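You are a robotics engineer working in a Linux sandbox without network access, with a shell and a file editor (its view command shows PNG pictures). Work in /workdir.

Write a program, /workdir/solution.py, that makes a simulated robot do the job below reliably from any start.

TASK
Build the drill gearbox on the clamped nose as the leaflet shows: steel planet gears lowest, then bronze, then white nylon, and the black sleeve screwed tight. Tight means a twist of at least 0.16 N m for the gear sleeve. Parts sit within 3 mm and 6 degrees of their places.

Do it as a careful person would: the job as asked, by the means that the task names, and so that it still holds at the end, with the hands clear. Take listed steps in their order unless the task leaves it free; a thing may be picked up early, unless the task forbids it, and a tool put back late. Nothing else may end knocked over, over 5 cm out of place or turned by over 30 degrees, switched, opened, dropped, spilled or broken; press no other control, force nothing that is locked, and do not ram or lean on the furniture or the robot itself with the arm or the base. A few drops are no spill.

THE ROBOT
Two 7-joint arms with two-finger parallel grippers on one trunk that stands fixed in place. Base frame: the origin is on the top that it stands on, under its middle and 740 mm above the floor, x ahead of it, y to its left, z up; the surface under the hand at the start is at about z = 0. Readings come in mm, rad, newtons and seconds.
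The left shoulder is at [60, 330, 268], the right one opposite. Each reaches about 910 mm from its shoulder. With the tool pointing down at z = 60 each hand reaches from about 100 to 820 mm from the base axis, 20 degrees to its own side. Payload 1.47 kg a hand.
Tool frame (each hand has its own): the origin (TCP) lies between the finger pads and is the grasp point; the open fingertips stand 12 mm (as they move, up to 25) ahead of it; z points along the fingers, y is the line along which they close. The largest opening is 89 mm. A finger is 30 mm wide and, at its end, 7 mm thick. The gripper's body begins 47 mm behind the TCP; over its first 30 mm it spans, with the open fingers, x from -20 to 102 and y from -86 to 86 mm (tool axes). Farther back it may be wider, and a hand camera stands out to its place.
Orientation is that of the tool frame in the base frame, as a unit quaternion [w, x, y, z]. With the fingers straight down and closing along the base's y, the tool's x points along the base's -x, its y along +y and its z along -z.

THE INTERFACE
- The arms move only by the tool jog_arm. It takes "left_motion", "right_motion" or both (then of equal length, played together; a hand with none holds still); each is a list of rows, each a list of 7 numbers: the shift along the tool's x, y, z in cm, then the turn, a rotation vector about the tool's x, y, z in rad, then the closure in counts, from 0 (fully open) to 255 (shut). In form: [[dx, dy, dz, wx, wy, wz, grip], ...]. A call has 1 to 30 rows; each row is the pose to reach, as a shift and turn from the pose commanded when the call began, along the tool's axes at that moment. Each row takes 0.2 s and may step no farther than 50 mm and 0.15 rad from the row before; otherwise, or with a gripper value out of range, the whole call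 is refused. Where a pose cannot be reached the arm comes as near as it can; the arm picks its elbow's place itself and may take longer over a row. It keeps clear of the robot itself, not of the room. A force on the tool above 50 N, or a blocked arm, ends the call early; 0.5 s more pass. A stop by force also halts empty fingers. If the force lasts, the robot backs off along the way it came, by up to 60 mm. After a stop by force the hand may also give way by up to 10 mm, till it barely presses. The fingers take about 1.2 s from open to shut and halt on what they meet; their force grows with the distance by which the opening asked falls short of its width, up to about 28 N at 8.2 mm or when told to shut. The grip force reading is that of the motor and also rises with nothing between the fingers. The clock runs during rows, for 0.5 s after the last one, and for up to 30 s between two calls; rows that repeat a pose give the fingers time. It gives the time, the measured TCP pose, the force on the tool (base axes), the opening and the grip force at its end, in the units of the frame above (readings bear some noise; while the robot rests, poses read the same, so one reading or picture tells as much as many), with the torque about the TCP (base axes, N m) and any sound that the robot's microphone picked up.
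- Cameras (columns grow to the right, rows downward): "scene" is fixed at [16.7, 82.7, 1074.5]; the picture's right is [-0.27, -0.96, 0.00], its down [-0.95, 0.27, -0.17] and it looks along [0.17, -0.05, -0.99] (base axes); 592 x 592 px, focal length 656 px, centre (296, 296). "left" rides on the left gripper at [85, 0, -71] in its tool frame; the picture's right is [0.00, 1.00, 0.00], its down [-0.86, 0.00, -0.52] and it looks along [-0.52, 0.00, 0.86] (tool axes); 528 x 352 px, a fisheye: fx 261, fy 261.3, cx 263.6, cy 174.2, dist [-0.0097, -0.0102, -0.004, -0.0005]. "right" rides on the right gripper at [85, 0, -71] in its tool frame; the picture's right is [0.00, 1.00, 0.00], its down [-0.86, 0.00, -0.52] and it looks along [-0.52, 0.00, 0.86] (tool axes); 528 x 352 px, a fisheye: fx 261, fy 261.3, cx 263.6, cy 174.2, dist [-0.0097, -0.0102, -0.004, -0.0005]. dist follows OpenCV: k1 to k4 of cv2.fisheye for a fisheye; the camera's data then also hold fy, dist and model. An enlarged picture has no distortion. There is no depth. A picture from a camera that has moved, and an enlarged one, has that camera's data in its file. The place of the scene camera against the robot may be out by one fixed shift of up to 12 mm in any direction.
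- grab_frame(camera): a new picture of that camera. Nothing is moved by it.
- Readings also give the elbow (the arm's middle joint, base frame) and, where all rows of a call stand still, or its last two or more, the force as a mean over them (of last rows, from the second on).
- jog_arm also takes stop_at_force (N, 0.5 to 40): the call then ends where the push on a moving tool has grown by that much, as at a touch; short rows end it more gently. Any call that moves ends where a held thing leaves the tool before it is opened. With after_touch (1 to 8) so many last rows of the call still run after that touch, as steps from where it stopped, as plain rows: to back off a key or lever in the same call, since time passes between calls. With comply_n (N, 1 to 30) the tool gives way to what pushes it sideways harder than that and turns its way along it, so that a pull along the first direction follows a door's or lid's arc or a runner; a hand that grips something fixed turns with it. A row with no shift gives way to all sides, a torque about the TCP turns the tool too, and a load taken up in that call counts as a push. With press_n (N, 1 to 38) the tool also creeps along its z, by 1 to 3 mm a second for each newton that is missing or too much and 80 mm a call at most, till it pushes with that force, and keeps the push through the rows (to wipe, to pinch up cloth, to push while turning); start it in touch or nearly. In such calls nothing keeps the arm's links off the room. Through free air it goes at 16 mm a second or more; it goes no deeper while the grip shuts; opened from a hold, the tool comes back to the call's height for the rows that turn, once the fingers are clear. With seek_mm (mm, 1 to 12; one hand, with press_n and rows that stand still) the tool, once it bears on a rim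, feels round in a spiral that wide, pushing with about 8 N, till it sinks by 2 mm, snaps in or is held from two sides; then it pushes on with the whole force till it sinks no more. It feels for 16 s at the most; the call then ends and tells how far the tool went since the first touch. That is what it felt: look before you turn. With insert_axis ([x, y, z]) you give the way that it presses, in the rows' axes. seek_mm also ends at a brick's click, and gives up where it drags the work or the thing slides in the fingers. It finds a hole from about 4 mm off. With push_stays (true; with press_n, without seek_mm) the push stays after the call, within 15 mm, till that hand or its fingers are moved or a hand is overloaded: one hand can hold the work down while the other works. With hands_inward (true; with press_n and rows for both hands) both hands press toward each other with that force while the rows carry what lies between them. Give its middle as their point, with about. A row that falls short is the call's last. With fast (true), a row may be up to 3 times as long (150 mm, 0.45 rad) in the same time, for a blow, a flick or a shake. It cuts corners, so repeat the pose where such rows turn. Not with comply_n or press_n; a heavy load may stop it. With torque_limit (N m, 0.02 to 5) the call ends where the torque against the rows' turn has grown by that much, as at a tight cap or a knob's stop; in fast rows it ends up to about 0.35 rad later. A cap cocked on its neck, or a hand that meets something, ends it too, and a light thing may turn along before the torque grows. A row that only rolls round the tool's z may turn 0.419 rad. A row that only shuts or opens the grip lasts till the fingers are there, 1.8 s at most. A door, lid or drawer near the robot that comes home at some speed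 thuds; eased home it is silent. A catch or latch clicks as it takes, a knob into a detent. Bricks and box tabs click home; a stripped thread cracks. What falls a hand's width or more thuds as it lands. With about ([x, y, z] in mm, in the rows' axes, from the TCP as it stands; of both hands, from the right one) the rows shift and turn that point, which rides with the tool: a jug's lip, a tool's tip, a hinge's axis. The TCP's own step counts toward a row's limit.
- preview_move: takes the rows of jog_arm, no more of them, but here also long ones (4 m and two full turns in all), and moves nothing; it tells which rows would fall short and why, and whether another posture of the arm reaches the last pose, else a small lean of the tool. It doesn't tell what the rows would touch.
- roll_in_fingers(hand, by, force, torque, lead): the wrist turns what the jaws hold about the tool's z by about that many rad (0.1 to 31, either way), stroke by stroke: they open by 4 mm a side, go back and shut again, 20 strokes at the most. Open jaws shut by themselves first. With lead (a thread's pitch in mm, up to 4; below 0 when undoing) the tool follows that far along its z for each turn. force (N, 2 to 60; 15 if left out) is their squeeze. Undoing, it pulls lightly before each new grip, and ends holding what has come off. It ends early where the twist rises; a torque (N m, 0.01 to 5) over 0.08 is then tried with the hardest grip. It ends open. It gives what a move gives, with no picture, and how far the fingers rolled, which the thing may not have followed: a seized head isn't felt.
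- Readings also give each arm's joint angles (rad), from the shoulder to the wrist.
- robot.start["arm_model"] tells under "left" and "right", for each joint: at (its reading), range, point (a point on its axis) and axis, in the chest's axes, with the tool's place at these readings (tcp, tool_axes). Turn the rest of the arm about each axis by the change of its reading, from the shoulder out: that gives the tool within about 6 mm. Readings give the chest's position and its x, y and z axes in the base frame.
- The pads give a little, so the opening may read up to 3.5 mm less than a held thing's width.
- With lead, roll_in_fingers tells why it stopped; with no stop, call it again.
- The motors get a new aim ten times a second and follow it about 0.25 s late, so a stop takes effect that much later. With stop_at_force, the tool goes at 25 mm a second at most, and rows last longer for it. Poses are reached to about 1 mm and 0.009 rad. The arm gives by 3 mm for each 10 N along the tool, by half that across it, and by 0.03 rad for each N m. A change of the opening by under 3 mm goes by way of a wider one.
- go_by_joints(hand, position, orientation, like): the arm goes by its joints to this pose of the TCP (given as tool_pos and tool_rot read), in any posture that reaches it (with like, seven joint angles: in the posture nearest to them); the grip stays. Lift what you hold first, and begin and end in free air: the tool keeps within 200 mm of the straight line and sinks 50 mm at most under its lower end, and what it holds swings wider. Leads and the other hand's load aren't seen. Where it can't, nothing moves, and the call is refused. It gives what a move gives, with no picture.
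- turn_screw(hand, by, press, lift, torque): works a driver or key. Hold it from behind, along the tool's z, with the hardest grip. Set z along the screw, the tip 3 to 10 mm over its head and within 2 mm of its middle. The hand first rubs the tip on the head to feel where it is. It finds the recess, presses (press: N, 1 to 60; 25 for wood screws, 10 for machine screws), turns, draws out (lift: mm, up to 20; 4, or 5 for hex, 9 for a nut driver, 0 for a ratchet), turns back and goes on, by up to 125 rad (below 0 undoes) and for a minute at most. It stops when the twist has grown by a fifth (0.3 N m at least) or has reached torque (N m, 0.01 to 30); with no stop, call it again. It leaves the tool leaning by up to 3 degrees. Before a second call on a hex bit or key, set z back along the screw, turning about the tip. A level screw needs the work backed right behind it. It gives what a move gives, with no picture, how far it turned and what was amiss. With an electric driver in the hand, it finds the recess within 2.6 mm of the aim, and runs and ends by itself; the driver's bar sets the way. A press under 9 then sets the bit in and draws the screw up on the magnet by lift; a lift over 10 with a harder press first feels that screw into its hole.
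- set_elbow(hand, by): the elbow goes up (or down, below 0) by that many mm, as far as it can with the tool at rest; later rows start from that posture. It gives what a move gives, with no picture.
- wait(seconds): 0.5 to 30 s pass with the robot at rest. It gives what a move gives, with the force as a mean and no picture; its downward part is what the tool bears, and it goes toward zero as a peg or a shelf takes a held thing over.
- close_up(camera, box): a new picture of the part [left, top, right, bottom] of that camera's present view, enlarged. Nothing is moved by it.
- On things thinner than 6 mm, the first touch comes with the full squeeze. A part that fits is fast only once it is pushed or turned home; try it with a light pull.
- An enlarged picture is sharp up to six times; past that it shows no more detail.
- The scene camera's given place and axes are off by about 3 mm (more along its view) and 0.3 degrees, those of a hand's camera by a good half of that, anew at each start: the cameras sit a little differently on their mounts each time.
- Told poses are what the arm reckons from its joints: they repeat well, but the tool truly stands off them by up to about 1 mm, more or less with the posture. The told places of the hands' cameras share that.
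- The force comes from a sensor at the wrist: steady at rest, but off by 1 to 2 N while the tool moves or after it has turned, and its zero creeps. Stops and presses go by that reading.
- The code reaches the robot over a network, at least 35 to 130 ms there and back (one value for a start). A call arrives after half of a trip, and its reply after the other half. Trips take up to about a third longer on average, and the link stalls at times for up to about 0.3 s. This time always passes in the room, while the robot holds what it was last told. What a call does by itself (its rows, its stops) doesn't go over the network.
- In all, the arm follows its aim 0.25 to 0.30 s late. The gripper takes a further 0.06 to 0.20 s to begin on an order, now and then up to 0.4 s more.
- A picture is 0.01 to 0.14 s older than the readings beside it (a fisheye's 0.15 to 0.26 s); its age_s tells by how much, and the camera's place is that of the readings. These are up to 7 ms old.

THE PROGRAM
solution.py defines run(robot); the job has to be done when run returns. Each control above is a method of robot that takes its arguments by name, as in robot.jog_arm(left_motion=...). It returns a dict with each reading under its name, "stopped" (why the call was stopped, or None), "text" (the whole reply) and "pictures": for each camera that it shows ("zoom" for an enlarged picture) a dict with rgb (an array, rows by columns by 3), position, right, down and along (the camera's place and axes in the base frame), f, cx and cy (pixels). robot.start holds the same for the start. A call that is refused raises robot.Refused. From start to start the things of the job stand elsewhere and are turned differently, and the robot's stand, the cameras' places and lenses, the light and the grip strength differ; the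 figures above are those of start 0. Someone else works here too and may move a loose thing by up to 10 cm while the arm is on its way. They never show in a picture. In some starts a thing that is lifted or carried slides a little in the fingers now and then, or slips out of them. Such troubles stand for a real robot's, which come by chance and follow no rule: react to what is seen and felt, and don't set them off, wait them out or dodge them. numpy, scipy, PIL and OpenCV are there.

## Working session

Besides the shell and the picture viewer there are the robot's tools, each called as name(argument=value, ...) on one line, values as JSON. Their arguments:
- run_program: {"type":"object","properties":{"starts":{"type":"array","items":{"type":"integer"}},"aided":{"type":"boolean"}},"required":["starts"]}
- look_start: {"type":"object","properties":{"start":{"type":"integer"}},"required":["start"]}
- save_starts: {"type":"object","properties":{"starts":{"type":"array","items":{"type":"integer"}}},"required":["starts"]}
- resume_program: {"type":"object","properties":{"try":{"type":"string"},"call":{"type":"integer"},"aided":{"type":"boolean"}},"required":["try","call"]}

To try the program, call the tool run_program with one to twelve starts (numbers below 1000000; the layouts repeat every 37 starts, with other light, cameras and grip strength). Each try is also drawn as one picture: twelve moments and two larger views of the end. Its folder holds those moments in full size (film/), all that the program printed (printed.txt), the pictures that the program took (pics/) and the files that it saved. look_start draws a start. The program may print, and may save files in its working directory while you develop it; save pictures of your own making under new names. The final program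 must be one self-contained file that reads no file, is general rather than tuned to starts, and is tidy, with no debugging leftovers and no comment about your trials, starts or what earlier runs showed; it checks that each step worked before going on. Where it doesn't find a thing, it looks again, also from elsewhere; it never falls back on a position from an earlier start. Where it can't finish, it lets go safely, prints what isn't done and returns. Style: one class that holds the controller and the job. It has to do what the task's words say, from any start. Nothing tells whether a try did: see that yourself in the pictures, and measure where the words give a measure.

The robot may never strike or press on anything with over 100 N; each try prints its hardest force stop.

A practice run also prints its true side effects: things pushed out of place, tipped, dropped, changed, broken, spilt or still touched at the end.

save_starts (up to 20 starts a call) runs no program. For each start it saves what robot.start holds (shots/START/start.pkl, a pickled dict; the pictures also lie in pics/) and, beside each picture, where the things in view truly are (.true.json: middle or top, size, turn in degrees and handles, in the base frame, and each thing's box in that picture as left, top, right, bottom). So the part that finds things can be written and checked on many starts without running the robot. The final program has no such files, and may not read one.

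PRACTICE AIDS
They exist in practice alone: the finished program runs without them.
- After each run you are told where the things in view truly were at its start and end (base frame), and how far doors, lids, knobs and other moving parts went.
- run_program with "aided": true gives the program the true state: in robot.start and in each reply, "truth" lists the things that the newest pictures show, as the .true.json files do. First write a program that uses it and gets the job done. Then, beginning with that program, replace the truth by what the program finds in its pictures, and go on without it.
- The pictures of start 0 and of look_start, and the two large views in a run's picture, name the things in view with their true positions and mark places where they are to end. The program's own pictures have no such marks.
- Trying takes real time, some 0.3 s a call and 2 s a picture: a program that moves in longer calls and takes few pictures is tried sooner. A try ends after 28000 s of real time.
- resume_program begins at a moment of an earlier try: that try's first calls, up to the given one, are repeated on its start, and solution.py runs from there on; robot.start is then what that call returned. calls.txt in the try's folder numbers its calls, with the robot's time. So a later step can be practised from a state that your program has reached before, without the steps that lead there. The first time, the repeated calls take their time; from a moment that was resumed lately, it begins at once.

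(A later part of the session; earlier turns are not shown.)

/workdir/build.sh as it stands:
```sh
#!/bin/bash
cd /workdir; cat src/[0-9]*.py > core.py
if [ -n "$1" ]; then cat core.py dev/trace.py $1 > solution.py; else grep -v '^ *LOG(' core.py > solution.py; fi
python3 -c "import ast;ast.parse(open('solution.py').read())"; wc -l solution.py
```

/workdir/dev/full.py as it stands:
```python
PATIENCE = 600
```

run_program(starts=[150,149,156,157,158,160])

```text
start 150: the program ran to its end; ended at 1185 s after 579 calls; force stops 0; side effects: none; picture: runs/071_start150/film.png
truly, at the start (base frame, mm): output spindle middle [371.0, 11.0, 27.0], turned -79.0 degrees; steel planet gear middle [19.0, -222.0, 5.0], turned 167.0 degrees; steel planet gear middle [117.0, 20.0, 5.0], turned -42.0 degrees; steel planet gear middle [220.0, 2.0, 5.0], turned -111.0 degrees; planet carrier middle [298.0, -68.0, 11.0], turned -137.0 degrees; bronze planet gear middle [399.0, 151.0, 5.0], turned 177.0 degrees; bronze planet gear middle [134.0, -70.0, 5.0], turned -85.0 degrees; bronze planet gear middle [366.0, -64.0, 5.0], turned -112.0 degrees; planet carrier middle [382.0, -383.0, 11.0], turned 157.0 degrees; nylon planet gear middle [281.0, -120.0, 5.0], turned 1.0 degrees; nylon planet gear middle [133.0, -103.0, 5.0], turned -92.0 degrees; nylon planet gear middle [347.0, -120.0, 5.0], turned 156.0 degrees; ring gear middle [123.0, -179.0, 22.0], turned -166.0 degrees; thrust washer middle [264.0, -275.0, 27.0], turned 84.0 degrees; drill motor middle [139.0, -440.0, 21.0], turned -18.0 degrees; gear sleeve middle [283.0, 33.0, 29.0], turned 32.0 degrees
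truly, at the end (base frame, mm): output spindle middle [220.0, -120.0, 49.0], turned -76.0 degrees; steel planet gear middle [208.0, -116.0, 71.0], turned -76.0 degrees; steel planet gear middle [224.0, -132.0, 71.0], turned -76.0 degrees; planet carrier middle [221.0, -119.0, 78.0], turned -120.0 degrees; bronze planet gear middle [214.0, -108.0, 84.0], turned 45.0 degrees; bronze planet gear middle [214.0, -131.0, 84.0], turned -127.0 degrees; bronze planet gear middle [234.0, -119.0, 84.0], turned 144.0 degrees; planet carrier middle [220.0, -120.0, 91.0], turned 176.0 degrees; nylon planet gear middle [226.0, -132.0, 97.0], turned -27.0 degrees; nylon planet gear middle [207.0, -119.0, 97.0], turned -37.0 degrees; nylon planet gear middle [228.0, -109.0, 97.0], turned 24.0 degrees; ring gear middle [220.0, -120.0, 84.0], turned -150.0 degrees; thrust washer middle [221.0, -120.0, 104.0], turned 83.0 degrees; drill motor middle [221.0, -119.0, 132.0], turned -122.0 degrees; gear sleeve middle [220.0, -120.0, 83.0], turned 32.0 degrees; thumb nut middle [200.0, -624.0, 139.0], turned -90.0 degrees
Trying again: the carrier can't be reached.
Trying again: the motor isn't where it was.
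The gearbox is built and its sleeve is tight.

start 149: the program ran to its end; ended at 934 s after 477 calls; force stops 0; side effects: none; picture: runs/071_start149/film.png
truly, at the start (base frame, mm): output spindle middle [248.0, -16.0, 27.0], turned -172.0 degrees; steel planet gear middle [415.0, 183.0, 5.0], turned 53.0 degrees; steel planet gear middle [153.0, -154.0, 5.0], turned 34.0 degrees; steel planet gear middle [72.0, -148.0, 5.0], turned -100.0 degrees; planet carrier middle [218.0, -167.0, 19.0], turned -82.0 degrees; bronze planet gear middle [324.0, -77.0, 5.0], turned -9.0 degrees; bronze planet gear middle [160.0, 16.0, 5.0], turned 70.0 degrees; bronze planet gear middle [324.0, -146.0, 5.0], turned -76.0 degrees; planet carrier middle [179.0, -284.0, 11.0], turned 93.0 degrees; nylon planet gear middle [266.0, -146.0, 5.0], turned -52.0 degrees; nylon planet gear middle [106.0, -86.0, 5.0], turned 72.0 degrees; nylon planet gear middle [350.0, 5.0, 5.0], turned -55.0 degrees; ring gear middle [235.0, 175.0, 22.0], turned -141.0 degrees; thrust washer middle [306.0, -293.0, 27.0], turned 81.0 degrees; drill motor middle [384.0, -59.0, 38.0], turned 32.0 degrees; gear sleeve middle [285.0, 86.0, 29.0], turned 143.0 degrees
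truly, at the end (base frame, mm): output spindle middle [220.0, -120.0, 49.0], turned 174.0 degrees; steel planet gear middle [225.0, -132.0, 71.0], turned 149.0 degrees; steel planet gear middle [227.0, -109.0, 71.0], turned -101.0 degrees; steel planet gear middle [207.0, -118.0, 71.0], turned -44.0 degrees; planet carrier middle [220.0, -120.0, 78.0], turned -59.0 degrees; bronze planet gear middle [207.0, -120.0, 84.0], turned -5.0 degrees; bronze planet gear middle [227.0, -131.0, 84.0], turned 116.0 degrees; bronze planet gear middle [227.0, -108.0, 84.0], turned 136.0 degrees; planet carrier middle [221.0, -120.0, 91.0], turned 164.0 degrees; nylon planet gear middle [224.0, -133.0, 97.0], turned -126.0 degrees; nylon planet gear middle [230.0, -111.0, 97.0], turned -22.0 degrees; nylon planet gear middle [208.0, -116.0, 97.0], turned -46.0 degrees; ring gear middle [220.0, -120.0, 84.0], turned 178.0 degrees; thrust washer middle [219.0, -120.0, 104.0], turned 81.0 degrees; drill motor middle [220.0, -120.0, 132.0], turned 40.0 degrees; gear sleeve middle [220.0, -120.0, 83.0], turned 128.0 degrees
Trying again: the motor slipped out.
The gearbox is built and its sleeve is tight.

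start 156: the program ran to its end; ended at 876 s after 485 calls; force stops 0; side effects: none; picture: runs/071_start156/film.png
truly, at the start (base frame, mm): output spindle middle [325.0, 43.0, 27.0], turned 86.0 degrees; steel planet gear middle [271.0, 47.0, 5.0], turned 109.0 degrees; steel planet gear middle [244.0, -89.0, 5.0], turned 57.0 degrees; steel planet gear middle [281.0, 93.0, 5.0], turned 117.0 degrees; planet carrier middle [339.0, -307.0, 11.0], turned -82.0 degrees; bronze planet gear middle [357.0, -22.0, 5.0], turned 54.0 degrees; bronze planet gear middle [71.0, 87.0, 5.0], turned 169.0 degrees; bronze planet gear middle [309.0, -35.0, 5.0], turned 121.0 degrees; planet carrier middle [404.0, 51.0, 11.0], turned 34.0 degrees; nylon planet gear middle [114.0, -71.0, 5.0], turned 25.0 degrees; nylon planet gear middle [320.0, 277.0, 5.0], turned -13.0 degrees; nylon planet gear middle [322.0, -115.0, 5.0], turned 41.0 degrees; ring gear middle [136.0, 100.0, 22.0], turned 3.0 degrees; thrust washer middle [239.0, -174.0, 27.0], turned 88.0 degrees; drill motor middle [75.0, -158.0, 38.0], turned 11.0 degrees; gear sleeve middle [174.0, 174.0, 29.0], turned -93.0 degrees
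truly, at the end (base frame, mm): output spindle middle [220.0, -20.0, 49.0], turned 59.0 degrees; steel planet gear middle [227.0, -9.0, 71.0], turned -13.0 degrees; steel planet gear middle [226.0, -32.0, 71.0], turned 44.0 degrees; steel planet gear middle [207.0, -20.0, 71.0], turned 140.0 degrees; planet carrier middle [221.0, -20.0, 91.0], turned -28.0 degrees; bronze planet gear middle [210.0, -13.0, 84.0], turned 43.0 degrees; bronze planet gear middle [233.0, -14.0, 84.0], turned 91.0 degrees; bronze planet gear middle [221.0, -33.0, 84.0], turned -161.0 degrees; planet carrier middle [221.0, -20.0, 78.0], turned 29.0 degrees; nylon planet gear middle [209.0, -27.0, 97.0], turned -116.0 degrees; nylon planet gear middle [220.0, -7.0, 97.0], turned -73.0 degrees; nylon planet gear middle [233.0, -26.0, 97.0], turned 63.0 degrees; ring gear middle [221.0, -20.0, 84.0], turned -12.0 degrees; thrust washer middle [221.0, -20.0, 104.0], turned 104.0 degrees; drill motor middle [220.0, -21.0, 132.0], turned 56.0 degrees; gear sleeve middle [220.0, -20.0, 83.0], turned -127.0 degrees
Trying again: the gear slipped out.
Trying again: there is no free way for the hand.
Trying again: there is no free way for the hand.
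Trying again: there is no free way for the hand.
Trying again: there is no free way for the hand.
Trying again: there is no free way for the hand.
The gearbox is built and its sleeve is tight.

start 157: the program ran to its end; ended at 839 s after 451 calls; force stops 0; side effects: none; picture: runs/071_start157/film.png
truly, at the start (base frame, mm): output spindle middle [211.0, 39.0, 13.0], turned -42.0 degrees; steel planet gear middle [375.0, -37.0, 5.0], turned 84.0 degrees; steel planet gear middle [234.0, 110.0, 5.0], turned -176.0 degrees; steel planet gear middle [130.0, -26.0, 5.0], turned -170.0 degrees; planet carrier middle [402.0, -53.0, 11.0], turned 132.0 degrees; bronze planet gear middle [377.0, 145.0, 5.0], turned -35.0 degrees; bronze planet gear middle [232.0, 172.0, 5.0], turned 129.0 degrees; bronze planet gear middle [223.0, 288.0, 5.0], turned 163.0 degrees; planet carrier middle [303.0, 15.0, 11.0], turned 102.0 degrees; nylon planet gear middle [116.0, 18.0, 5.0], turned -75.0 degrees; nylon planet gear middle [182.0, 141.0, 5.0], turned -131.0 degrees; nylon planet gear middle [279.0, -89.0, 5.0], turned 16.0 degrees; ring gear middle [44.0, 156.0, 22.0], turned -15.0 degrees; thrust washer middle [268.0, -184.0, 27.0], turned 81.0 degrees; drill motor middle [196.0, -122.0, 27.0], turned 176.0 degrees; gear sleeve middle [310.0, 132.0, 29.0], turned -103.0 degrees
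truly, at the end (base frame, mm): output spindle middle [220.0, -20.0, 49.0], turned -130.0 degrees; steel planet gear middle [212.0, -30.0, 71.0], turned 158.0 degrees; steel planet gear middle [233.0, -22.0, 71.0], turned -48.0 degrees; planet carrier middle [220.0, -19.0, 78.0], turned 120.0 degrees; bronze planet gear middle [214.0, -31.0, 84.0], turned -168.0 degrees; bronze planet gear middle [214.0, -8.0, 84.0], turned 47.0 degrees; bronze planet gear middle [233.0, -20.0, 84.0], turned 148.0 degrees; planet carrier middle [220.0, -20.0, 91.0], turned 90.0 degrees; nylon planet gear middle [220.0, -7.0, 97.0], turned 163.0 degrees; nylon planet gear middle [209.0, -27.0, 97.0], turned 120.0 degrees; drill motor middle [221.0, -20.0, 132.0], turned 127.0 degrees; gear sleeve middle [220.0, -20.0, 83.0], turned -132.0 degrees; thumb nut middle [200.0, -596.0, 139.0], turned -90.0 degrees; end bracket middle [200.0, -560.0, 129.0], turned -90.0 degrees; thumb nut middle [200.0, -524.0, 139.0], turned -90.0 degrees; new armature middle [210.0, -715.0, 70.0], turned 90.0 degrees
The gearbox is built and its sleeve is tight.

start 158: the program ran to its end; ended at 1944 s after 1019 calls; force stops 0; side effects: none; picture: runs/071_start158/film.png
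truly, at the start (base frame, mm): output spindle middle [238.0, 1.0, 14.0], turned -73.0 degrees; steel planet gear middle [315.0, 16.0, 5.0], turned 56.0 degrees; steel planet gear middle [89.0, 243.0, 5.0], turned 2.0 degrees; steel planet gear middle [307.0, 139.0, 5.0], turned -91.0 degrees; planet carrier middle [124.0, 86.0, 11.0], turned -24.0 degrees; bronze planet gear middle [115.0, 187.0, 5.0], turned -141.0 degrees; bronze planet gear middle [260.0, 177.0, 5.0], turned -109.0 degrees; bronze planet gear middle [213.0, 171.0, 5.0], turned -36.0 degrees; planet carrier middle [389.0, 63.0, 11.0], turned -179.0 degrees; nylon planet gear middle [270.0, 9.0, 5.0], turned -14.0 degrees; nylon planet gear middle [235.0, 283.0, 5.0], turned 123.0 degrees; nylon planet gear middle [293.0, 252.0, 5.0], turned -48.0 degrees; ring gear middle [395.0, 183.0, 22.0], turned -126.0 degrees; thrust washer middle [277.0, -75.0, 27.0], turned 89.0 degrees; drill motor middle [105.0, -151.0, 38.0], turned -92.0 degrees; gear sleeve middle [319.0, 323.0, 29.0], turned -23.0 degrees
truly, at the end (base frame, mm): output spindle middle [220.0, 80.0, 49.0], turned -138.0 degrees; steel planet gear middle [217.0, 93.0, 72.0], turned 159.0 degrees; steel planet gear middle [33.0, 313.0, 5.0], turned 7.0 degrees; steel planet gear middle [210.0, 71.0, 72.0], turned 5.0 degrees; planet carrier middle [124.0, 86.0, 11.0], turned -24.0 degrees; bronze planet gear middle [115.0, 187.0, 5.0], turned -141.0 degrees; bronze planet gear middle [260.0, 177.0, 5.0], turned -109.0 degrees; bronze planet gear middle [213.0, 171.0, 5.0], turned -36.0 degrees; planet carrier middle [389.0, 63.0, 11.0], turned -179.0 degrees; nylon planet gear middle [270.0, 9.0, 5.0], turned -14.0 degrees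; nylon planet gear middle [235.0, 283.0, 5.0], turned 123.0 degrees; nylon planet gear middle [293.0, 252.0, 5.0], turned -48.0 degrees; ring gear middle [395.0, 183.0, 22.0], turned -126.0 degrees; thrust washer middle [277.0, -75.0, 27.0], turned 89.0 degrees; drill motor middle [105.0, -151.0, 38.0], turned -92.0 degrees; gear sleeve middle [319.0, 323.0, 29.0], turned -23.0 degrees
Trying again: the spindle isn't where it was.
Trying again: the gear isn't where it was.
Trying again: no gear is to be found.
Trying again: no gear is to be found.
Trying again: no gear is to be found.
Not done (too many tries failed): steel gear, carrier, bronze gear, bronze gear, bronze gear, carrier, nylon gear, nylon gear, nylon gear, ring, washer, motor, sleeve, tightening the sleeve.

start 160: the program ran to its end; ended at 839 s after 479 calls; force stops 0; side effects: none; picture: runs/071_start160/film.png
truly, at the start (base frame, mm): output spindle middle [156.0, -52.0, 27.0], turned -130.0 degrees; steel planet gear middle [379.0, 142.0, 5.0], turned -76.0 degrees; steel planet gear middle [309.0, 272.0, 5.0], turned -146.0 degrees; steel planet gear middle [194.0, 99.0, 5.0], turned -41.0 degrees; planet carrier middle [122.0, 52.0, 11.0], turned 169.0 degrees; bronze planet gear middle [274.0, 70.0, 5.0], turned 153.0 degrees; bronze planet gear middle [273.0, 118.0, 5.0], turned 44.0 degrees; bronze planet gear middle [320.0, 168.0, 5.0], turned 166.0 degrees; planet carrier middle [116.0, -175.0, 11.0], turned 22.0 degrees; nylon planet gear middle [282.0, 211.0, 5.0], turned 113.0 degrees; nylon planet gear middle [66.0, 104.0, 5.0], turned -143.0 degrees; nylon planet gear middle [406.0, -111.0, 5.0], turned -144.0 degrees; ring gear middle [341.0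, -25.0, 22.0], turned 168.0 degrees; thrust washer middle [310.0, -187.0, 27.0], turned 82.0 degrees; drill motor middle [400.0, -277.0, 50.0], turned 116.0 degrees; gear sleeve middle [34.0, 200.0, 29.0], turned 46.0 degrees
truly, at the end (base frame, mm): output spindle middle [220.0, -20.0, 49.0], turned -122.0 degrees; steel planet gear middle [233.0, -20.0, 71.0], turned 68.0 degrees; steel planet gear middle [213.0, -31.0, 71.0], turned -80.0 degrees; steel planet gear middle [214.0, -8.0, 71.0], turned -79.0 degrees; planet carrier middle [220.0, -20.0, 78.0], turned -180.0 degrees; bronze planet gear middle [226.0, -31.0, 84.0], turned 114.0 degrees; bronze planet gear middle [207.0, -20.0, 84.0], turned -81.0 degrees; bronze planet gear middle [227.0, -8.0, 84.0], turned 76.0 degrees; nylon planet gear middle [232.0, -14.0, 97.0], turned 63.0 degrees; nylon planet gear middle [220.0, -33.0, 97.0], turned -70.0 degrees; ring gear middle [220.0, -21.0, 84.0], turned -175.0 degrees; thrust washer middle [221.0, -21.0, 104.0], turned 104.0 degrees; drill motor middle [220.0, -20.0, 132.0], turned 165.0 degrees; gear sleeve middle [220.0, -20.0, 83.0], turned 17.0 degrees; thumb nut middle [200.0, -596.0, 139.0], turned -90.0 degrees; end bracket middle [200.0, -560.0, 129.0], turned -90.0 degrees
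The gearbox is built and its sleeve is tight.
```

```bash
cd /workdir; ls runs | tail -6; for r in $(ls runs | tail -6); do echo == $r; cat runs/$r/printed.txt | tail -12 | cut -c1-200; done
```

```text
071_start149
071_start150
071_start156
071_start157
071_start158
071_start160
== 071_start149
Trying again: the motor slipped out.
The gearbox is built and its sleeve is tight.
== 071_start150
Trying again: the carrier can't be reached.
Trying again: the motor isn't where it was.
The gearbox is built and its sleeve is tight.
== 071_start156
Trying again: the gear slipped out.
Trying again: there is no free way for the hand.
Trying again: there is no free way for the hand.
Trying again: there is no free way for the hand.
Trying again: there is no free way for the hand.
Trying again: there is no free way for the hand.
The gearbox is built and its sleeve is tight.
== 071_start157
The gearbox is built and its sleeve is tight.
== 071_start158
Trying again: the spindle isn't where it was.
Trying again: the gear isn't where it was.
Trying again: no gear is to be found.
Trying again: no gear is to be found.
Trying again: no gear is to be found.
Not done (too many tries failed): steel gear, carrier, bronze gear, bronze gear, bronze gear, carrier, nylon gear, nylon gear, nylon gear, ring, washer, motor, sleeve, tightening the sleeve.
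== 071_start160
The gearbox is built and its sleeve is tight.
```

```bash
cd /workdir; cat dev/rep.sh; dev/rep.sh 071_start158 "." 150 | sed -n 1,400p | grep -n -E "SETBACK|GONE|FOUND|DUMP|refit gear" | sed -n 15,60p; echo; dev/rep.sh 071_start156 "." 170 | grep -B6 -A3 "no free way" | head -70
```

```text
#!/bin/bash
# rep.sh RUN : one-line-per-event digest
for d in /workdir/runs/$1*; do echo "== $d"; grep -v '^  #' $d/log.txt | grep -E "${2:-WALL|MISSING|SETBACK|NOT SEATED|TIGHT|STEP|Error}" | cut -c1-${3:-150}; tail -5 $d/printed.txt | cut -c1-250; done
18:FOUND gear [270.1 8.4 0.0|tilt 0.3 yaw 13] 0.77 0.77 66
20:FOUND ring [394.3 181.8 0.1|tilt 0.3 yaw 3] 0.81 0.77 93
31:DUMP s00 180
36:FOUND carrier [123.6 84.6 0.1|tilt 1.3 yaw 97] 0.83 0.8 187
39:SETBACK the spindle isn't where it was 
45:FOUND spindle [219.9 17.8 6.5|tilt 72.9 yaw -149] 0.85 0.74 275
48:refit gear [270.1 8.4 0.0|tilt 0.3 yaw 13] -> [270.0 8.9 0.0|tilt 0.1 yaw 13] 0.92
55:DUMP s01 302
58:refit gear [314.2 15.5 0.0|tilt 0.3 yaw 3] -> [314.8 15.7 0.0|tilt 0.1 yaw 3] 0.97
66:DUMP s02 321
69:refit gear [88.1 240.9 0.0|tilt 0.3 yaw 9] -> [97.6 244.9 0.1|tilt 0.0 yaw 16] 0.03
70:SETBACK the gear isn't where it was 
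78:refit gear [306.4 137.1 0.0|tilt 0.3 yaw 16] -> [306.4 137.6 0.1|tilt 0.2 yaw 16] 0.98
80:refit gear [306.4 137.6 0.1|tilt 0.2 yaw 16] -> [306.6 137.9 0.0|tilt 0.1 yaw 16] 0.98
82:refit gear [306.6 137.9 0.0|tilt 0.1 yaw 16] -> [306.8 138.0 0.0|tilt 0.0 yaw 16] 0.97
90:DUMP s03 519
101:SETBACK no gear is to be found 
109:SETBACK no gear is to be found 
118:SETBACK no gear is to be found 

took 49 total 911 clock 689 {'preview_move': 84, 'jog_arm': 462, 'close_up': 85}
DUMP s14 412
STEP ('motor', None) 
plan motor [75.1 -158.9 0.0|tilt 0.2 yaw -3] 0.3s ('left', 'cost 0.21', '[79.2 -154.9 63.3|tilt 0.2 yaw -135]', 47.0)
refit motor [75.1 -158.9 0.0|tilt 0.2 yaw -3] -> [75.6 -158.0 0.1|tilt 0.1 yaw -1] 0.92
plan motor [75.6 -158.0 0.1|tilt 0.1 yaw -1] 0.2s ('left', 'cost 0.36', '[75.5 -158.2 63.4|tilt 0.1 yaw -120]', 47.0)
SETBACK there is no free way for the hand 
plan motor [75.6 -158.0 0.1|tilt 0.1 yaw -1] 0.2s ('left', 'cost 0.36', '[75.5 -158.2 63.4|tilt 0.1 yaw -120]', 47.0)
SETBACK there is no free way for the hand 
plan motor [75.6 -158.0 0.1|tilt 0.1 yaw -1] 0.2s ('left', 'cost 0.29', '[75.5 -158.2 63.4|tilt 0.1 yaw -105]', 47.0)
SETBACK there is no free way for the hand 
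plan motor [75.6 -158.0 0.1|tilt 0.1 yaw -1] 0.2s ('left', 'cost 0.32', '[75.5 -158.2 63.4|tilt 0.1 yaw -150]', 47.0)
SETBACK there is no free way for the hand 
plan motor [75.6 -158.0 0.1|tilt 0.1 yaw -1] 0.2s ('left', 'cost 0.41', '[75.5 -158.2 63.4|tilt 0.1 yaw -165]', 47.0)
SETBACK there is no free way for the hand 
plan motor [75.6 -158.0 0.1|tilt 0.1 yaw -1] 0.3s ('left', 'cost 0.25', '[79.8 -153.9 63.4|tilt 0.1 yaw -135]', 47.0)
refit motor [75.6 -158.0 0.1|tilt 0.1 yaw -1] -> [75.5 -158.0 0.1|tilt 0.1 yaw 0] 0.90
plan motor [75.5 -158.0 0.1|tilt 0.1 yaw 0] 0.3s ('left', 'cost 0.25', '[79.7 -153.9 63.4|tilt 0.1 yaw -135]', 47.0)
--
VERIFY sleeve [219.8 -20.8 59.1|tilt 0.4 yaw 0] seat [220.5 -21.1 59.0|tilt 0.0 yaw 0] off 0.73 0.88
took 58 total 1036 clock 786 {'preview_move': 102, 'jog_arm': 540, 'close_up': 94}
STEP () 
['fingers rolled: 18.57', 'strokes: 8', 'stopped: the twist at the wrist rose to the torque asked for']
TIGHT True [220.2 -20.8 55.3|tilt 0.2 yaw 0] 0.87
took 95 total 1131 clock 868 {'preview_move': 102, 'jog_arm': 547, 'close_up': 95, 'roll_in_fingers': 85}
Trying again: there is no free way for the hand.
Trying again: there is no free way for the hand.
Trying again: there is no free way for the hand.
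Trying again: there is no free way for the hand.
The gearbox is built and its sleeve is tight.
```

View /workdir/runs/071_start158/film.png

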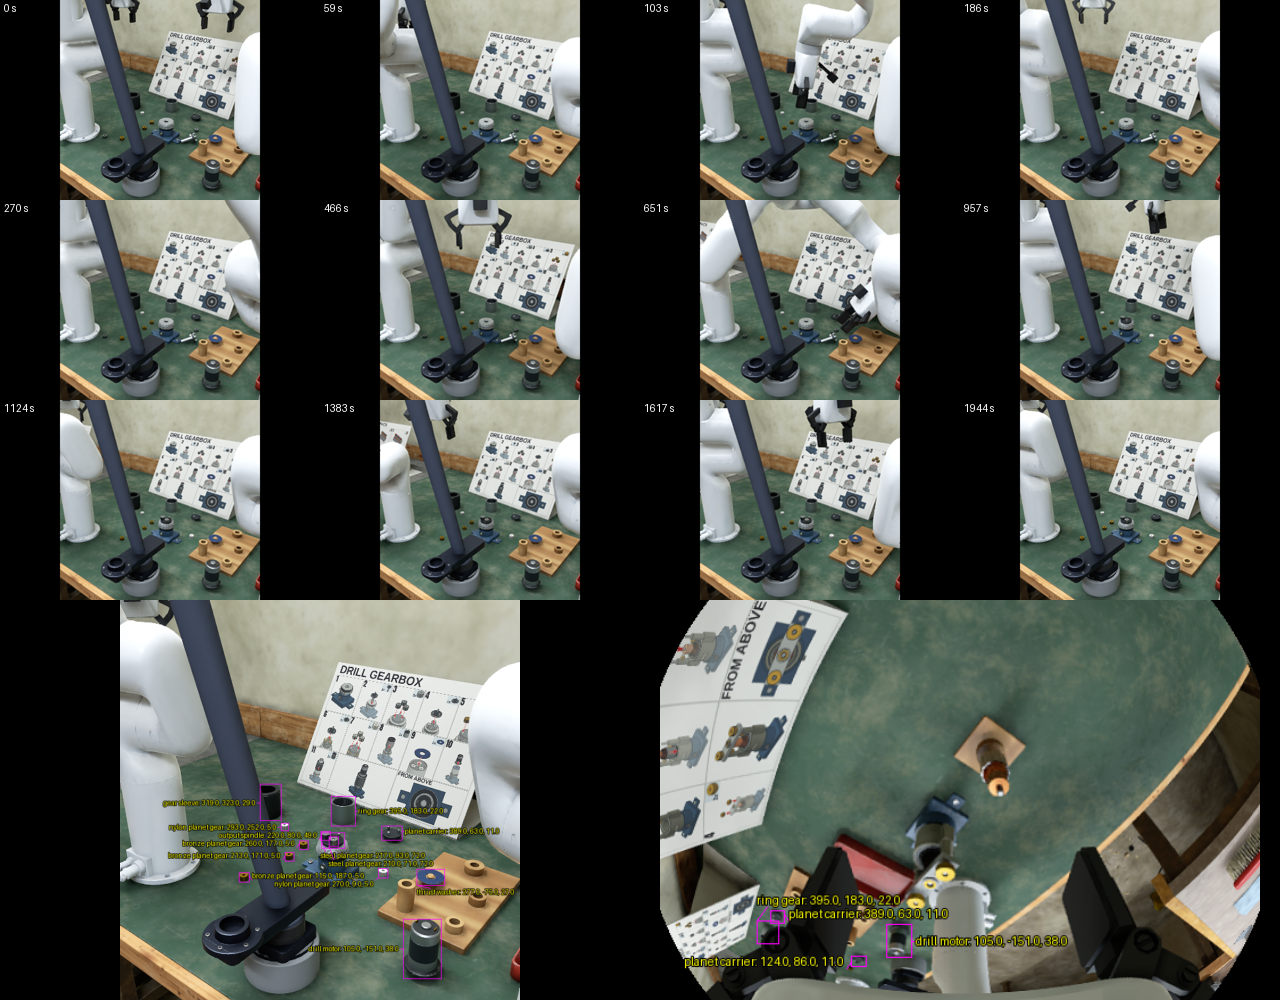

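```bash
cd /workdir; sed -i 's/PATIENCE = 600/PATIENCE = 450/' dev/full.py; ./build.sh dev/full.py; cp -r src dev/src_1910
```

```text
2169 solution.py
```

run_program(starts=[162,163,164,168,171,174])

```text
start 162: the program ran to its end; ended at 1101 s after 579 calls; force stops 0; side effects: none; picture: runs/072_start162/film.png
truly, at the start (base frame, mm): output spindle middle [154.0, -93.0, 27.0], turned 167.0 degrees; steel planet gear middle [235.0, -316.0, 5.0], turned -5.0 degrees; steel planet gear middle [351.0, 59.0, 5.0], turned -48.0 degrees; steel planet gear middle [346.0, -149.0, 5.0], turned -139.0 degrees; planet carrier middle [362.0, -447.0, 23.0], turned 87.0 degrees; bronze planet gear middle [78.0, -255.0, 5.0], turned -179.0 degrees; bronze planet gear middle [387.0, -94.0, 5.0], turned 41.0 degrees; bronze planet gear middle [271.0, -269.0, 5.0], turned 163.0 degrees; planet carrier middle [104.0, -423.0, 11.0], turned -63.0 degrees; nylon planet gear middle [394.0, -251.0, 5.0], turned -159.0 degrees; nylon planet gear middle [201.0, -314.0, 5.0], turned -58.0 degrees; nylon planet gear middle [280.0, -36.0, 5.0], turned -175.0 degrees; ring gear middle [267.0, -108.0, 22.0], turned -8.0 degrees; thrust washer middle [290.0, -382.0, 27.0], turned 97.0 degrees; drill motor middle [102.0, -199.0, 38.0], turned 3.0 degrees; gear sleeve middle [165.0, 100.0, 29.0], turned 120.0 degrees
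truly, at the end (base frame, mm): output spindle middle [220.0, -220.0, 49.0], turned 166.0 degrees; steel planet gear middle [224.0, -233.0, 71.0], turned -75.0 degrees; steel planet gear middle [208.0, -217.0, 71.0], turned 95.0 degrees; steel planet gear middle [229.0, -211.0, 71.0], turned -138.0 degrees; planet carrier middle [220.0, -221.0, 78.0], turned 152.0 degrees; bronze planet gear middle [220.0, -234.0, 84.0], turned -160.0 degrees; bronze planet gear middle [208.0, -215.0, 84.0], turned 1.0 degrees; bronze planet gear middle [231.0, -214.0, 84.0], turned 56.0 degrees; planet carrier middle [220.0, -221.0, 91.0], turned -31.0 degrees; nylon planet gear middle [231.0, -227.0, 97.0], turned -49.0 degrees; nylon planet gear middle [209.0, -227.0, 97.0], turned -22.0 degrees; nylon planet gear middle [220.0, -208.0, 97.0], turned 94.0 degrees; ring gear middle [220.0, -220.0, 84.0], turned -9.0 degrees; thrust washer middle [220.0, -220.0, 104.0], turned 139.0 degrees; drill motor middle [221.0, -220.0, 132.0], turned -13.0 degrees; gear sleeve middle [220.0, -220.0, 83.0], turned 81.0 degrees
Trying again: the gear isn't where it was.
Trying again: the carrier can't be seated as it is held.
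Trying again: there is no free way for the hand.
Trying again: there is no free way for the hand.
The gearbox is built and its sleeve is tight.

start 163: the program ran to its end; ended at 1088 s after 562 calls; force stops 0; side effects: none; picture: runs/072_start163/film.png
truly, at the start (base frame, mm): output spindle middle [111.0, -22.0, 27.0], turned 123.0 degrees; steel planet gear middle [125.0, 220.0, 5.0], turned 156.0 degrees; steel planet gear middle [173.0, 478.0, 5.0], turned 177.0 degrees; steel planet gear middle [195.0, 279.0, 5.0], turned -96.0 degrees; planet carrier middle [396.0, 69.0, 11.0], turned -170.0 degrees; bronze planet gear middle [267.0, 453.0, 5.0], turned 1.0 degrees; bronze planet gear middle [82.0, 207.0, 5.0], turned 138.0 degrees; bronze planet gear middle [412.0, 233.0, 5.0], turned 127.0 degrees; planet carrier middle [259.0, -98.0, 11.0], turned -26.0 degrees; nylon planet gear middle [71.0, 144.0, 5.0], turned -24.0 degrees; nylon planet gear middle [317.0, 139.0, 5.0], turned -170.0 degrees; nylon planet gear middle [342.0, 528.0, 5.0], turned -4.0 degrees; ring gear middle [310.0, 218.0, 22.0], turned -102.0 degrees; thrust washer middle [263.0, 46.0, 27.0], turned 90.0 degrees; drill motor middle [137.0, 143.0, 22.0], turned -13.0 degrees; gear sleeve middle [280.0, 364.0, 29.0], turned -168.0 degrees
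truly, at the end (base frame, mm): output spindle middle [220.0, 180.0, 49.0], turned 141.0 degrees; steel planet gear middle [210.0, 188.0, 71.0], turned 169.0 degrees; steel planet gear middle [218.0, 167.0, 71.0], turned 77.0 degrees; steel planet gear middle [232.0, 184.0, 71.0], turned -4.0 degrees; planet carrier middle [219.0, 179.0, 91.0], turned 92.0 degrees; bronze planet gear middle [223.0, 192.0, 84.0], turned -161.0 degrees; bronze planet gear middle [229.0, 170.0, 84.0], turned -17.0 degrees; bronze planet gear middle [207.0, 176.0, 84.0], turned 94.0 degrees; planet carrier middle [220.0, 180.0, 78.0], turned -45.0 degrees; nylon planet gear middle [208.0, 172.0, 97.0], turned -55.0 degrees; nylon planet gear middle [231.0, 173.0, 97.0], turned -72.0 degrees; nylon planet gear middle [219.0, 192.0, 97.0], turned -139.0 degrees; ring gear middle [219.0, 180.0, 84.0], turned -121.0 degrees; thrust washer middle [219.0, 180.0, 104.0], turned 105.0 degrees; drill motor middle [220.0, 180.0, 132.0], turned -5.0 degrees; gear sleeve middle [220.0, 180.0, 83.0], turned 137.0 degrees
The gearbox is built and its sleeve is tight.

start 164: the program ran to its end; ended at 912 s after 476 calls; force stops 0; side effects: none; picture: runs/072_start164/film.png
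truly, at the start (base frame, mm): output spindle middle [378.0, -107.0, 13.0], turned 159.0 degrees; steel planet gear middle [124.0, 164.0, 5.0], turned -79.0 degrees; steel planet gear middle [157.0, 144.0, 5.0], turned -147.0 degrees; steel planet gear middle [258.0, 80.0, 5.0], turned -170.0 degrees; planet carrier middle [330.0, -27.0, 11.0], turned 75.0 degrees; bronze planet gear middle [40.0, -93.0, 5.0], turned 89.0 degrees; bronze planet gear middle [139.0, 29.0, 5.0], turned 49.0 degrees; bronze planet gear middle [421.0, 50.0, 5.0], turned 164.0 degrees; planet carrier middle [261.0, -92.0, 11.0], turned -177.0 degrees; nylon planet gear middle [146.0, -54.0, 5.0], turned -61.0 degrees; nylon planet gear middle [58.0, -46.0, 5.0], turned -13.0 degrees; nylon planet gear middle [205.0, 208.0, 5.0], turned 28.0 degrees; ring gear middle [363.0, 159.0, 22.0], turned 68.0 degrees; thrust washer middle [300.0, -170.0, 27.0], turned 93.0 degrees; drill motor middle [117.0, -186.0, 38.0], turned 97.0 degrees; gear sleeve middle [381.0, 261.0, 29.0], turned -83.0 degrees
truly, at the end (base frame, mm): output spindle middle [220.0, -20.0, 49.0], turned 149.0 degrees; steel planet gear middle [220.0, -33.0, 71.0], turned -81.0 degrees; steel planet gear middle [209.0, -13.0, 71.0], turned 43.0 degrees; steel planet gear middle [232.0, -13.0, 71.0], turned 44.0 degrees; planet carrier middle [221.0, -20.0, 91.0], turned 78.0 degrees; bronze planet gear middle [209.0, -13.0, 84.0], turned 135.0 degrees; bronze planet gear middle [232.0, -12.0, 84.0], turned -106.0 degrees; bronze planet gear middle [221.0, -33.0, 84.0], turned -126.0 degrees; planet carrier middle [221.0, -19.0, 78.0], turned 152.0 degrees; nylon planet gear middle [231.0, -29.0, 97.0], turned 25.0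 degrees; nylon planet gear middle [224.0, -7.0, 97.0], turned -67.0 degrees; nylon planet gear middle [208.0, -24.0, 97.0], turned -51.0 degrees; ring gear middle [221.0, -20.0, 84.0], turned 38.0 degrees; thrust washer middle [221.0, -20.0, 104.0], turned 88.0 degrees; drill motor middle [220.0, -21.0, 132.0], turned 120.0 degrees; gear sleeve middle [220.0, -20.0, 83.0], turned -127.0 degrees
The gearbox is built and its sleeve is tight.

start 168: the program ran to its end; ended at 1386 s after 727 calls; force stops 0; side effects: none; picture: runs/072_start168/film.png
truly, at the start (base frame, mm): output spindle middle [139.0, -197.0, 27.0], turned -111.0 degrees; steel planet gear middle [108.0, -171.0, 5.0], turned 108.0 degrees; steel planet gear middle [301.0, -129.0, 5.0], turned -160.0 degrees; steel planet gear middle [332.0, 105.0, 5.0], turned -174.0 degrees; planet carrier middle [375.0, -182.0, 11.0], turned 159.0 degrees; bronze planet gear middle [230.0, 188.0, 5.0], turned 167.0 degrees; bronze planet gear middle [94.0, -15.0, 5.0], turned 25.0 degrees; bronze planet gear middle [130.0, -281.0, 5.0], turned 96.0 degrees; planet carrier middle [349.0, -364.0, 11.0], turned 166.0 degrees; nylon planet gear middle [328.0, -80.0, 5.0], turned -8.0 degrees; nylon planet gear middle [160.0, -59.0, 5.0], turned -49.0 degrees; nylon planet gear middle [354.0, 44.0, 5.0], turned -113.0 degrees; ring gear middle [257.0, -14.0, 22.0], turned -119.0 degrees; thrust washer middle [266.0, -243.0, 27.0], turned 94.0 degrees; drill motor middle [443.0, -253.0, 21.0], turned 102.0 degrees; gear sleeve middle [133.0, 128.0, 29.0], turned -64.0 degrees
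truly, at the end (base frame, mm): output spindle middle [220.0, -120.0, 49.0], turned -102.0 degrees; steel planet gear middle [218.0, -133.0, 71.0], turned 112.0 degrees; steel planet gear middle [210.0, -111.0, 71.0], turned 108.0 degrees; steel planet gear middle [233.0, -116.0, 71.0], turned 53.0 degrees; planet carrier middle [220.0, -120.0, 78.0], turned 136.0 degrees; bronze planet gear middle [211.0, -111.0, 84.0], turned 75.0 degrees; bronze planet gear middle [217.0, -133.0, 84.0], turned 107.0 degrees; bronze planet gear middle [233.0, -116.0, 84.0], turned -4.0 degrees; planet carrier middle [221.0, -120.0, 91.0], turned -148.0 degrees; nylon planet gear middle [232.0, -126.0, 97.0], turned 145.0 degrees; nylon planet gear middle [209.0, -127.0, 97.0], turned -9.0 degrees; nylon planet gear middle [220.0, -107.0, 97.0], turned 43.0 degrees; ring gear middle [221.0, -120.0, 84.0], turned -140.0 degrees; thrust washer middle [220.0, -119.0, 104.0], turned 103.0 degrees; drill motor middle [221.0, -120.0, 132.0], turned -98.0 degrees; gear sleeve middle [220.0, -120.0, 83.0], turned -91.0 degrees
Trying again: the gear can't be reached.
Trying again: the gear can't be reached.
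Trying again: the gear slipped out.
Trying again: there is no place to set the gear down.
Trying again: the carrier isn't where it was.
Trying again: the ring slipped out.
Trying again: the washer isn't where it was.
The gearbox is built and its sleeve is tight.

start 171: the program ran to its end; ended at 1032 s after 554 calls; force stops 0; side effects: none; picture: runs/072_start171/film.png
truly, at the start (base frame, mm): output spindle middle [126.0, -248.0, 27.0], turned 111.0 degrees; steel planet gear middle [407.0, -1.0, 5.0], turned -122.0 degrees; steel planet gear middle [188.0, 137.0, 5.0], turned 145.0 degrees; steel planet gear middle [262.0, 133.0, 5.0], turned 32.0 degrees; planet carrier middle [325.0, -53.0, 11.0], turned -51.0 degrees; bronze planet gear middle [79.0, 114.0, 5.0], turned 37.0 degrees; bronze planet gear middle [77.0, -35.0, 5.0], turned 118.0 degrees; bronze planet gear middle [248.0, 70.0, 5.0], turned -123.0 degrees; planet carrier middle [377.0, -130.0, 11.0], turned -142.0 degrees; nylon planet gear middle [151.0, 116.0, 5.0], turned -93.0 degrees; nylon planet gear middle [107.0, -90.0, 5.0], turned 156.0 degrees; nylon planet gear middle [175.0, 182.0, 5.0], turned 46.0 degrees; ring gear middle [197.0, 268.0, 22.0], turned 94.0 degrees; thrust washer middle [277.0, -176.0, 27.0], turned 94.0 degrees; drill motor middle [104.0, -170.0, 21.0], turned -78.0 degrees; gear sleeve middle [388.0, 69.0, 29.0], turned 63.0 degrees
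truly, at the end (base frame, mm): steel planet gear middle [233.0, -22.0, 71.0], turned -22.0 degrees; steel planet gear middle [212.0, -30.0, 71.0], turned -169.0 degrees; steel planet gear middle [215.0, -7.0, 71.0], turned 23.0 degrees; planet carrier middle [220.0, -20.0, 78.0], turned -76.0 degrees; bronze planet gear middle [223.0, -32.0, 84.0], turned 90.0 degrees; bronze planet gear middle [207.0, -16.0, 84.0], turned 131.0 degrees; bronze planet gear middle [230.0, -10.0, 84.0], turned 152.0 degrees; planet carrier middle [220.0, -19.0, 91.0], turned -71.0 degrees; nylon planet gear middle [224.0, -31.0, 97.0], turned 12.0 degrees; nylon planet gear middle [228.0, -9.0, 97.0], turned 91.0 degrees; nylon planet gear middle [207.0, -17.0, 97.0], turned -25.0 degrees; ring gear middle [220.0, -20.0, 84.0], turned 68.0 degrees; thrust washer middle [220.0, -20.0, 104.0], turned 129.0 degrees; drill motor middle [219.0, -20.0, 132.0], turned -9.0 degrees; gear sleeve middle [220.0, -20.0, 83.0], turned 95.0 degrees; thumb nut middle [200.0, -596.0, 139.0], turned -90.0 degrees
Trying again: there is no free way for the hand.
Trying again: the gear can't be made out in the fingers.
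The gearbox is built and its sleeve is tight.

start 174: the program ran to its end; ended at 981 s after 528 calls; force stops 0; side effects: none; picture: runs/072_start174/film.png
truly, at the start (base frame, mm): output spindle middle [315.0, 35.0, 27.0], turned 161.0 degrees; steel planet gear middle [79.0, 16.0, 5.0], turned 168.0 degrees; steel planet gear middle [185.0, 167.0, 5.0], turned -64.0 degrees; steel planet gear middle [361.0, 99.0, 5.0], turned 2.0 degrees; planet carrier middle [228.0, -131.0, 11.0], turned 71.0 degrees; bronze planet gear middle [38.0, 135.0, 5.0], turned -66.0 degrees; bronze planet gear middle [157.0, -101.0, 5.0], turned 175.0 degrees; bronze planet gear middle [292.0, -17.0, 5.0], turned -33.0 degrees; planet carrier middle [177.0, -272.0, 11.0], turned 177.0 degrees; nylon planet gear middle [297.0, 54.0, 5.0], turned 66.0 degrees; nylon planet gear middle [234.0, 81.0, 5.0], turned -51.0 degrees; nylon planet gear middle [333.0, -37.0, 5.0], turned -148.0 degrees; ring gear middle [152.0, 24.0, 22.0], turned 12.0 degrees; thrust washer middle [313.0, -182.0, 27.0], turned 94.0 degrees; drill motor middle [367.0, -50.0, 38.0], turned 119.0 degrees; gear sleeve middle [252.0, 281.0, 29.0], turned 109.0 degrees
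truly, at the end (base frame, mm): output spindle middle [220.0, -20.0, 49.0], turned 134.0 degrees; steel planet gear middle [211.0, -11.0, 71.0], turned 94.0 degrees; steel planet gear middle [217.0, -32.0, 71.0], turned -52.0 degrees; steel planet gear middle [233.0, -17.0, 71.0], turned -158.0 degrees; planet carrier middle [220.0, -19.0, 78.0], turned 105.0 degrees; bronze planet gear middle [233.0, -23.0, 84.0], turned -66.0 degrees; bronze planet gear middle [217.0, -7.0, 84.0], turned 4.0 degrees; bronze planet gear middle [211.0, -29.0, 84.0], turned -131.0 degrees; nylon planet gear middle [208.0, -26.0, 97.0], turned -175.0 degrees; nylon planet gear middle [219.0, -6.0, 97.0], turned -112.0 degrees; nylon planet gear middle [231.0, -26.0, 97.0], turned 36.0 degrees; ring gear middle [220.0, -19.0, 84.0], turned -1.0 degrees; thrust washer middle [220.0, -20.0, 104.0], turned 119.0 degrees; drill motor middle [220.0, -20.0, 132.0], turned 136.0 degrees; gear sleeve middle [220.0, -20.0, 83.0], turned 106.0 degrees; thumb nut middle [200.0, -596.0, 139.0], turned -90.0 degrees
Trying again: the gear slipped out.
The gearbox is built and its sleeve is tight.
```

```bash
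cd /workdir; dev/rep.sh 072_start162 "." 190 | grep -B7 -A4 "seated as it" | head -30; echo ....; dev/rep.sh 072_start171 "." 190 | grep -B6 -A8 "SETBACK the gear can't be made" | head -30; echo ....; dev/rep.sh 072_start168 "." 170 | grep -B8 -A8 "SETBACK there is no place" | head -30; dev/rep.sh 072 "TIGHT|rolled" 150 | grep -v -E "Trying|gearbox"; dev/rep.sh 071 "TIGHT|rolled" 150 | grep -v -E "Trying|gearbox"
```

```text
VERIFY gear [223.8 -231.3 67.0|tilt 0.6 yaw 12] seat [223.9 -231.2 67.0|tilt 0.0 yaw 0] off 0.13 0.91
took 54 total 494 clock 434 {'preview_move': 48, 'jog_arm': 208, 'close_up': 53}
DUMP s04 250
STEP ('carrier', None) 
plan carrier [363.2 -443.4 12.0|tilt 0.9 yaw 88] 0.6s ('right', 'cost 0.73', '[366.3 -455.0 43.5|tilt 0.9 yaw -75]', 47.0)
refit carrier [363.2 -443.4 12.0|tilt 0.9 yaw 88] -> [362.2 -445.4 12.0|tilt 0.2 yaw 88] 0.84
plan carrier [362.2 -445.4 12.0|tilt 0.2 yaw 88] 0.4s ('right', 'cost 0.54', '[362.2 -457.0 43.6|tilt 0.2 yaw -90]', 47.0)
SETBACK the carrier can't be seated as it is held 
plan carrier [147.7 -60.3 0.2|tilt 0.1 yaw 165] 0.9s ('left', 'cost 0.45', '[147.6 -60.4 31.8|tilt 0.1 yaw -60]', 47.0)
refit carrier [147.7 -60.3 0.2|tilt 0.1 yaw 165] -> [148.0 -60.4 0.1|tilt 0.2 yaw 165] 0.78
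plan carrier [148.0 -60.4 0.1|tilt 0.2 yaw 165] 0.2s ('left', 'cost 0.06', '[148.0 -60.5 31.7|tilt 0.2 yaw -60]', 47.0)
held carrier [-0.2 0.1 30.9|tilt 179.6 yaw 135] 0.81
--
took 39 total 1203 clock 984 {'preview_move': 126, 'jog_arm': 597, 'close_up': 101}
STEP () 
['fingers rolled: 18.151', 'strokes: 7']
['fingers rolled: 0.524', 'strokes: 2', 'stopped: the twist at the wrist rose to the torque asked for']
TIGHT True [220.7 -219.7 55.9|tilt 0.4 yaw 9] 0.90
took 123 total 1327 clock 1091 {'preview_move': 127, 'jog_arm': 610, 'close_up': 102, 'roll_in_fingers': 107}
Trying again: the gear isn't where it was.
Trying again: the carrier can't be seated as it is held.
Trying again: there is no free way for the hand.
Trying again: there is no free way for the hand.
The gearbox is built and its sleeve is tight.
....
took 31 total 592 clock 486 {'preview_move': 72, 'jog_arm': 235, 'close_up': 55}
DUMP s05 266
STEP ('gear', 'bronze') 
plan gear [75.7 -34.7 0.1|tilt 0.5 yaw 5] 2.3s ('left', 'cost 2.49', '[82.0 -38.6 30.4|tilt 45.1 yaw -30]', 23.0)
refit gear [75.7 -34.7 0.1|tilt 0.5 yaw 5] -> [75.6 -35.2 0.0|tilt 0.1 yaw 5] 0.90
plan gear [75.6 -35.2 0.0|tilt 0.1 yaw 5] 0.9s ('left', 'cost 2.11', '[81.9 -38.8 30.4|tilt 45.1 yaw -30]', 23.0)
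SETBACK the gear can't be made out in the fingers 
plan gear [291.8 168.0 2.1|tilt 0.3 yaw 30] 0.4s ('left', 'cost 0.20', '[291.8 167.9 30.7|tilt 0.3 yaw -15]', 23.0)
refit gear [291.8 168.0 2.1|tilt 0.3 yaw 30] -> [293.2 167.7 0.0|tilt 0.0 yaw 46] 0.94
plan gear [293.2 167.7 0.0|tilt 0.0 yaw 46] 0.3s ('left', 'cost 0.16', '[293.2 167.7 28.6|tilt 0.0 yaw -15]', 23.0)
held gear [-0.7 0.1 28.4|tilt 179.4 yaw -61] 0.80
sight carrier [219.5 -20.4 67.1|tilt 0.1 yaw 45] 0.84
insert gear release 2.5 height 2.30 [-0.7 0.1 28.4|tilt 179.4 yaw -61]
sight carrier [220.1 -20.9 67.0|tilt 0.0 yaw 45] 0.83
VERIFY gear [207.2 -17.3 79.9|tilt 0.4 yaw -1] seat [207.3 -17.4 79.9|tilt 0.0 yaw 0] off 0.11 0.91
....
plan gear [98.6 -206.9 0.0|tilt 0.1 yaw -2] 1.1s ('left', 'cost 1.02', '[98.6 -207.1 29.4|tilt 15.1 yaw 60]', 23.0)
SETBACK the gear slipped out 
FOUND gear [173.0 -191.3 6.8|tilt 92.0 yaw 3] 0.84 0.77 345
MISSING [] total 800 mount [1.03 1.55 0.93] [ 1.46  0.05 -1.22] offset [-0.44  0.04  0.  ]
plan gear [173.0 -191.3 6.8|tilt 92.0 yaw 3] 1.8s None
plan gear [173.0 -191.3 6.8|tilt 92.0 yaw 3] 10.6s ('left', 'cost 4.05', '[171.7 -198.8 28.4|tilt 2.0 yaw -99]', 23.0)
refit gear [173.0 -191.3 6.8|tilt 92.0 yaw 3] -> [173.5 -190.7 6.7|tilt 90.3 yaw -9] 0.83
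plan gear [173.5 -190.7 6.7|tilt 90.3 yaw -9] 8.3s ('left', 'cost 3.48', '[172.2 -197.5 28.4|tilt 0.3 yaw -101]', 23.0)
SETBACK there is no place to set the gear down 
plan gear [259.8 111.9 7.0|tilt 90.1 yaw 91] 9.6s ('left', 'cost 2.44', '[273.9 111.9 30.5|tilt 45.1 yaw 0]', 23.0)
refit gear [259.8 111.9 7.0|tilt 90.1 yaw 91] -> [258.3 111.8 6.6|tilt 89.8 yaw 90] 0.82
plan gear [258.3 111.8 6.6|tilt 89.8 yaw 90] 7.2s ('left', 'cost 2.39', '[272.3 111.9 30.1|tilt 44.8 yaw 1]', 23.0)
held gear [8.0 0.6 25.6|tilt 136.6 yaw -19] 0.92
sight carrier [221.2 -119.5 67.0|tilt 0.2 yaw 16] 0.70
insert gear release 4.642857142857142 height 4.66 [8.0 0.6 25.6|tilt 136.6 yaw -19]
sight carrier [221.1 -119.6 67.1|tilt 0.2 yaw 16] 0.69
VERIFY gear [234.0 -116.1 79.9|tilt 0.2 yaw 9] seat [233.9 -116.1 79.9|tilt 0.0 yaw 0] off 0.16 0.96
== /workdir/runs/072_start162
['fingers rolled: 18.151', 'strokes: 7']
['fingers rolled: 0.524', 'strokes: 2', 'stopped: the twist at the wrist rose to the torque asked for']
TIGHT True [220.7 -219.7 55.9|tilt 0.4 yaw 9] 0.90
== /workdir/runs/072_start163
['fingers rolled: 18.326', 'strokes: 9', 'stopped: the twist at the wrist rose to the torque asked for']
TIGHT True [219.4 180.1 55.0|tilt 0.6 yaw 2] 0.89
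== /workdir/runs/072_start164
['fingers rolled: 17.628', 'strokes: 7']
['fingers rolled: 1.1', 'strokes: 3', 'stopped: the twist at the wrist rose to the torque asked for']
TIGHT True [220.5 -20.4 54.7|tilt 0.2 yaw -7] 0.85
== /workdir/runs/072_start168
['fingers rolled: 18.326', 'strokes: 7']
['fingers rolled: 0.349', 'strokes: 2', 'stopped: the twist at the wrist rose to the torque asked for']
TIGHT True [220.3 -120.0 54.4|tilt 0.3 yaw -2] 0.91
== /workdir/runs/072_start171
['fingers rolled: 18.326', 'strokes: 8', 'stopped: the twist at the wrist rose to the torque asked for']
TIGHT True [219.8 -20.5 55.5|tilt 0.2 yaw 1] 0.83
== /workdir/runs/072_start174
['fingers rolled: 18.326', 'strokes: 8', 'stopped: the twist at the wrist rose to the torque asked for']
TIGHT True [219.9 -19.7 55.7|tilt 0.2 yaw 2] 0.88
== /workdir/runs/071_start149
['fingers rolled: 17.628', 'strokes: 7']
['fingers rolled: 0.977', 'strokes: 3', 'stopped: the twist at the wrist rose to the torque asked for']
TIGHT True [219.1 -119.9 55.0|tilt 0.2 yaw 1] 0.94
== /workdir/runs/071_start150
['fingers rolled: 17.628', 'strokes: 7']
['fingers rolled: 0.977', 'strokes: 3', 'stopped: the twist at the wrist rose to the torque asked for']
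TIGHT True [220.6 -119.8 55.1|tilt 0.5 yaw -4] 0.88
== /workdir/runs/071_start156
['fingers rolled: 18.57', 'strokes: 8', 'stopped: the twist at the wrist rose to the torque asked for']
TIGHT True [220.2 -20.8 55.3|tilt 0.2 yaw 0] 0.87
== /workdir/runs/071_start157
['fingers rolled: 17.628', 'strokes: 7']
['fingers rolled: 1.466', 'strokes: 3', 'stopped: the twist at the wrist rose to the torque asked for']
TIGHT True [219.1 -19.9 54.1|tilt 0.4 yaw -4] 0.85
== /workdir/runs/071_start158
Not done (too many tries failed): steel gear, carrier, bronze gear, bronze gear, bronze gear, carrier, nylon gear, nylon gear, nylon gear, ring, washer, motor, sleeve, tightening the sleeve.
== /workdir/runs/071_start160
['fingers rolled: 18.727', 'strokes: 8', 'stopped: the twist at the wrist rose to the torque asked for']
TIGHT True [219.6 -20.8 55.7|tilt 0.1 yaw -11] 0.87
```

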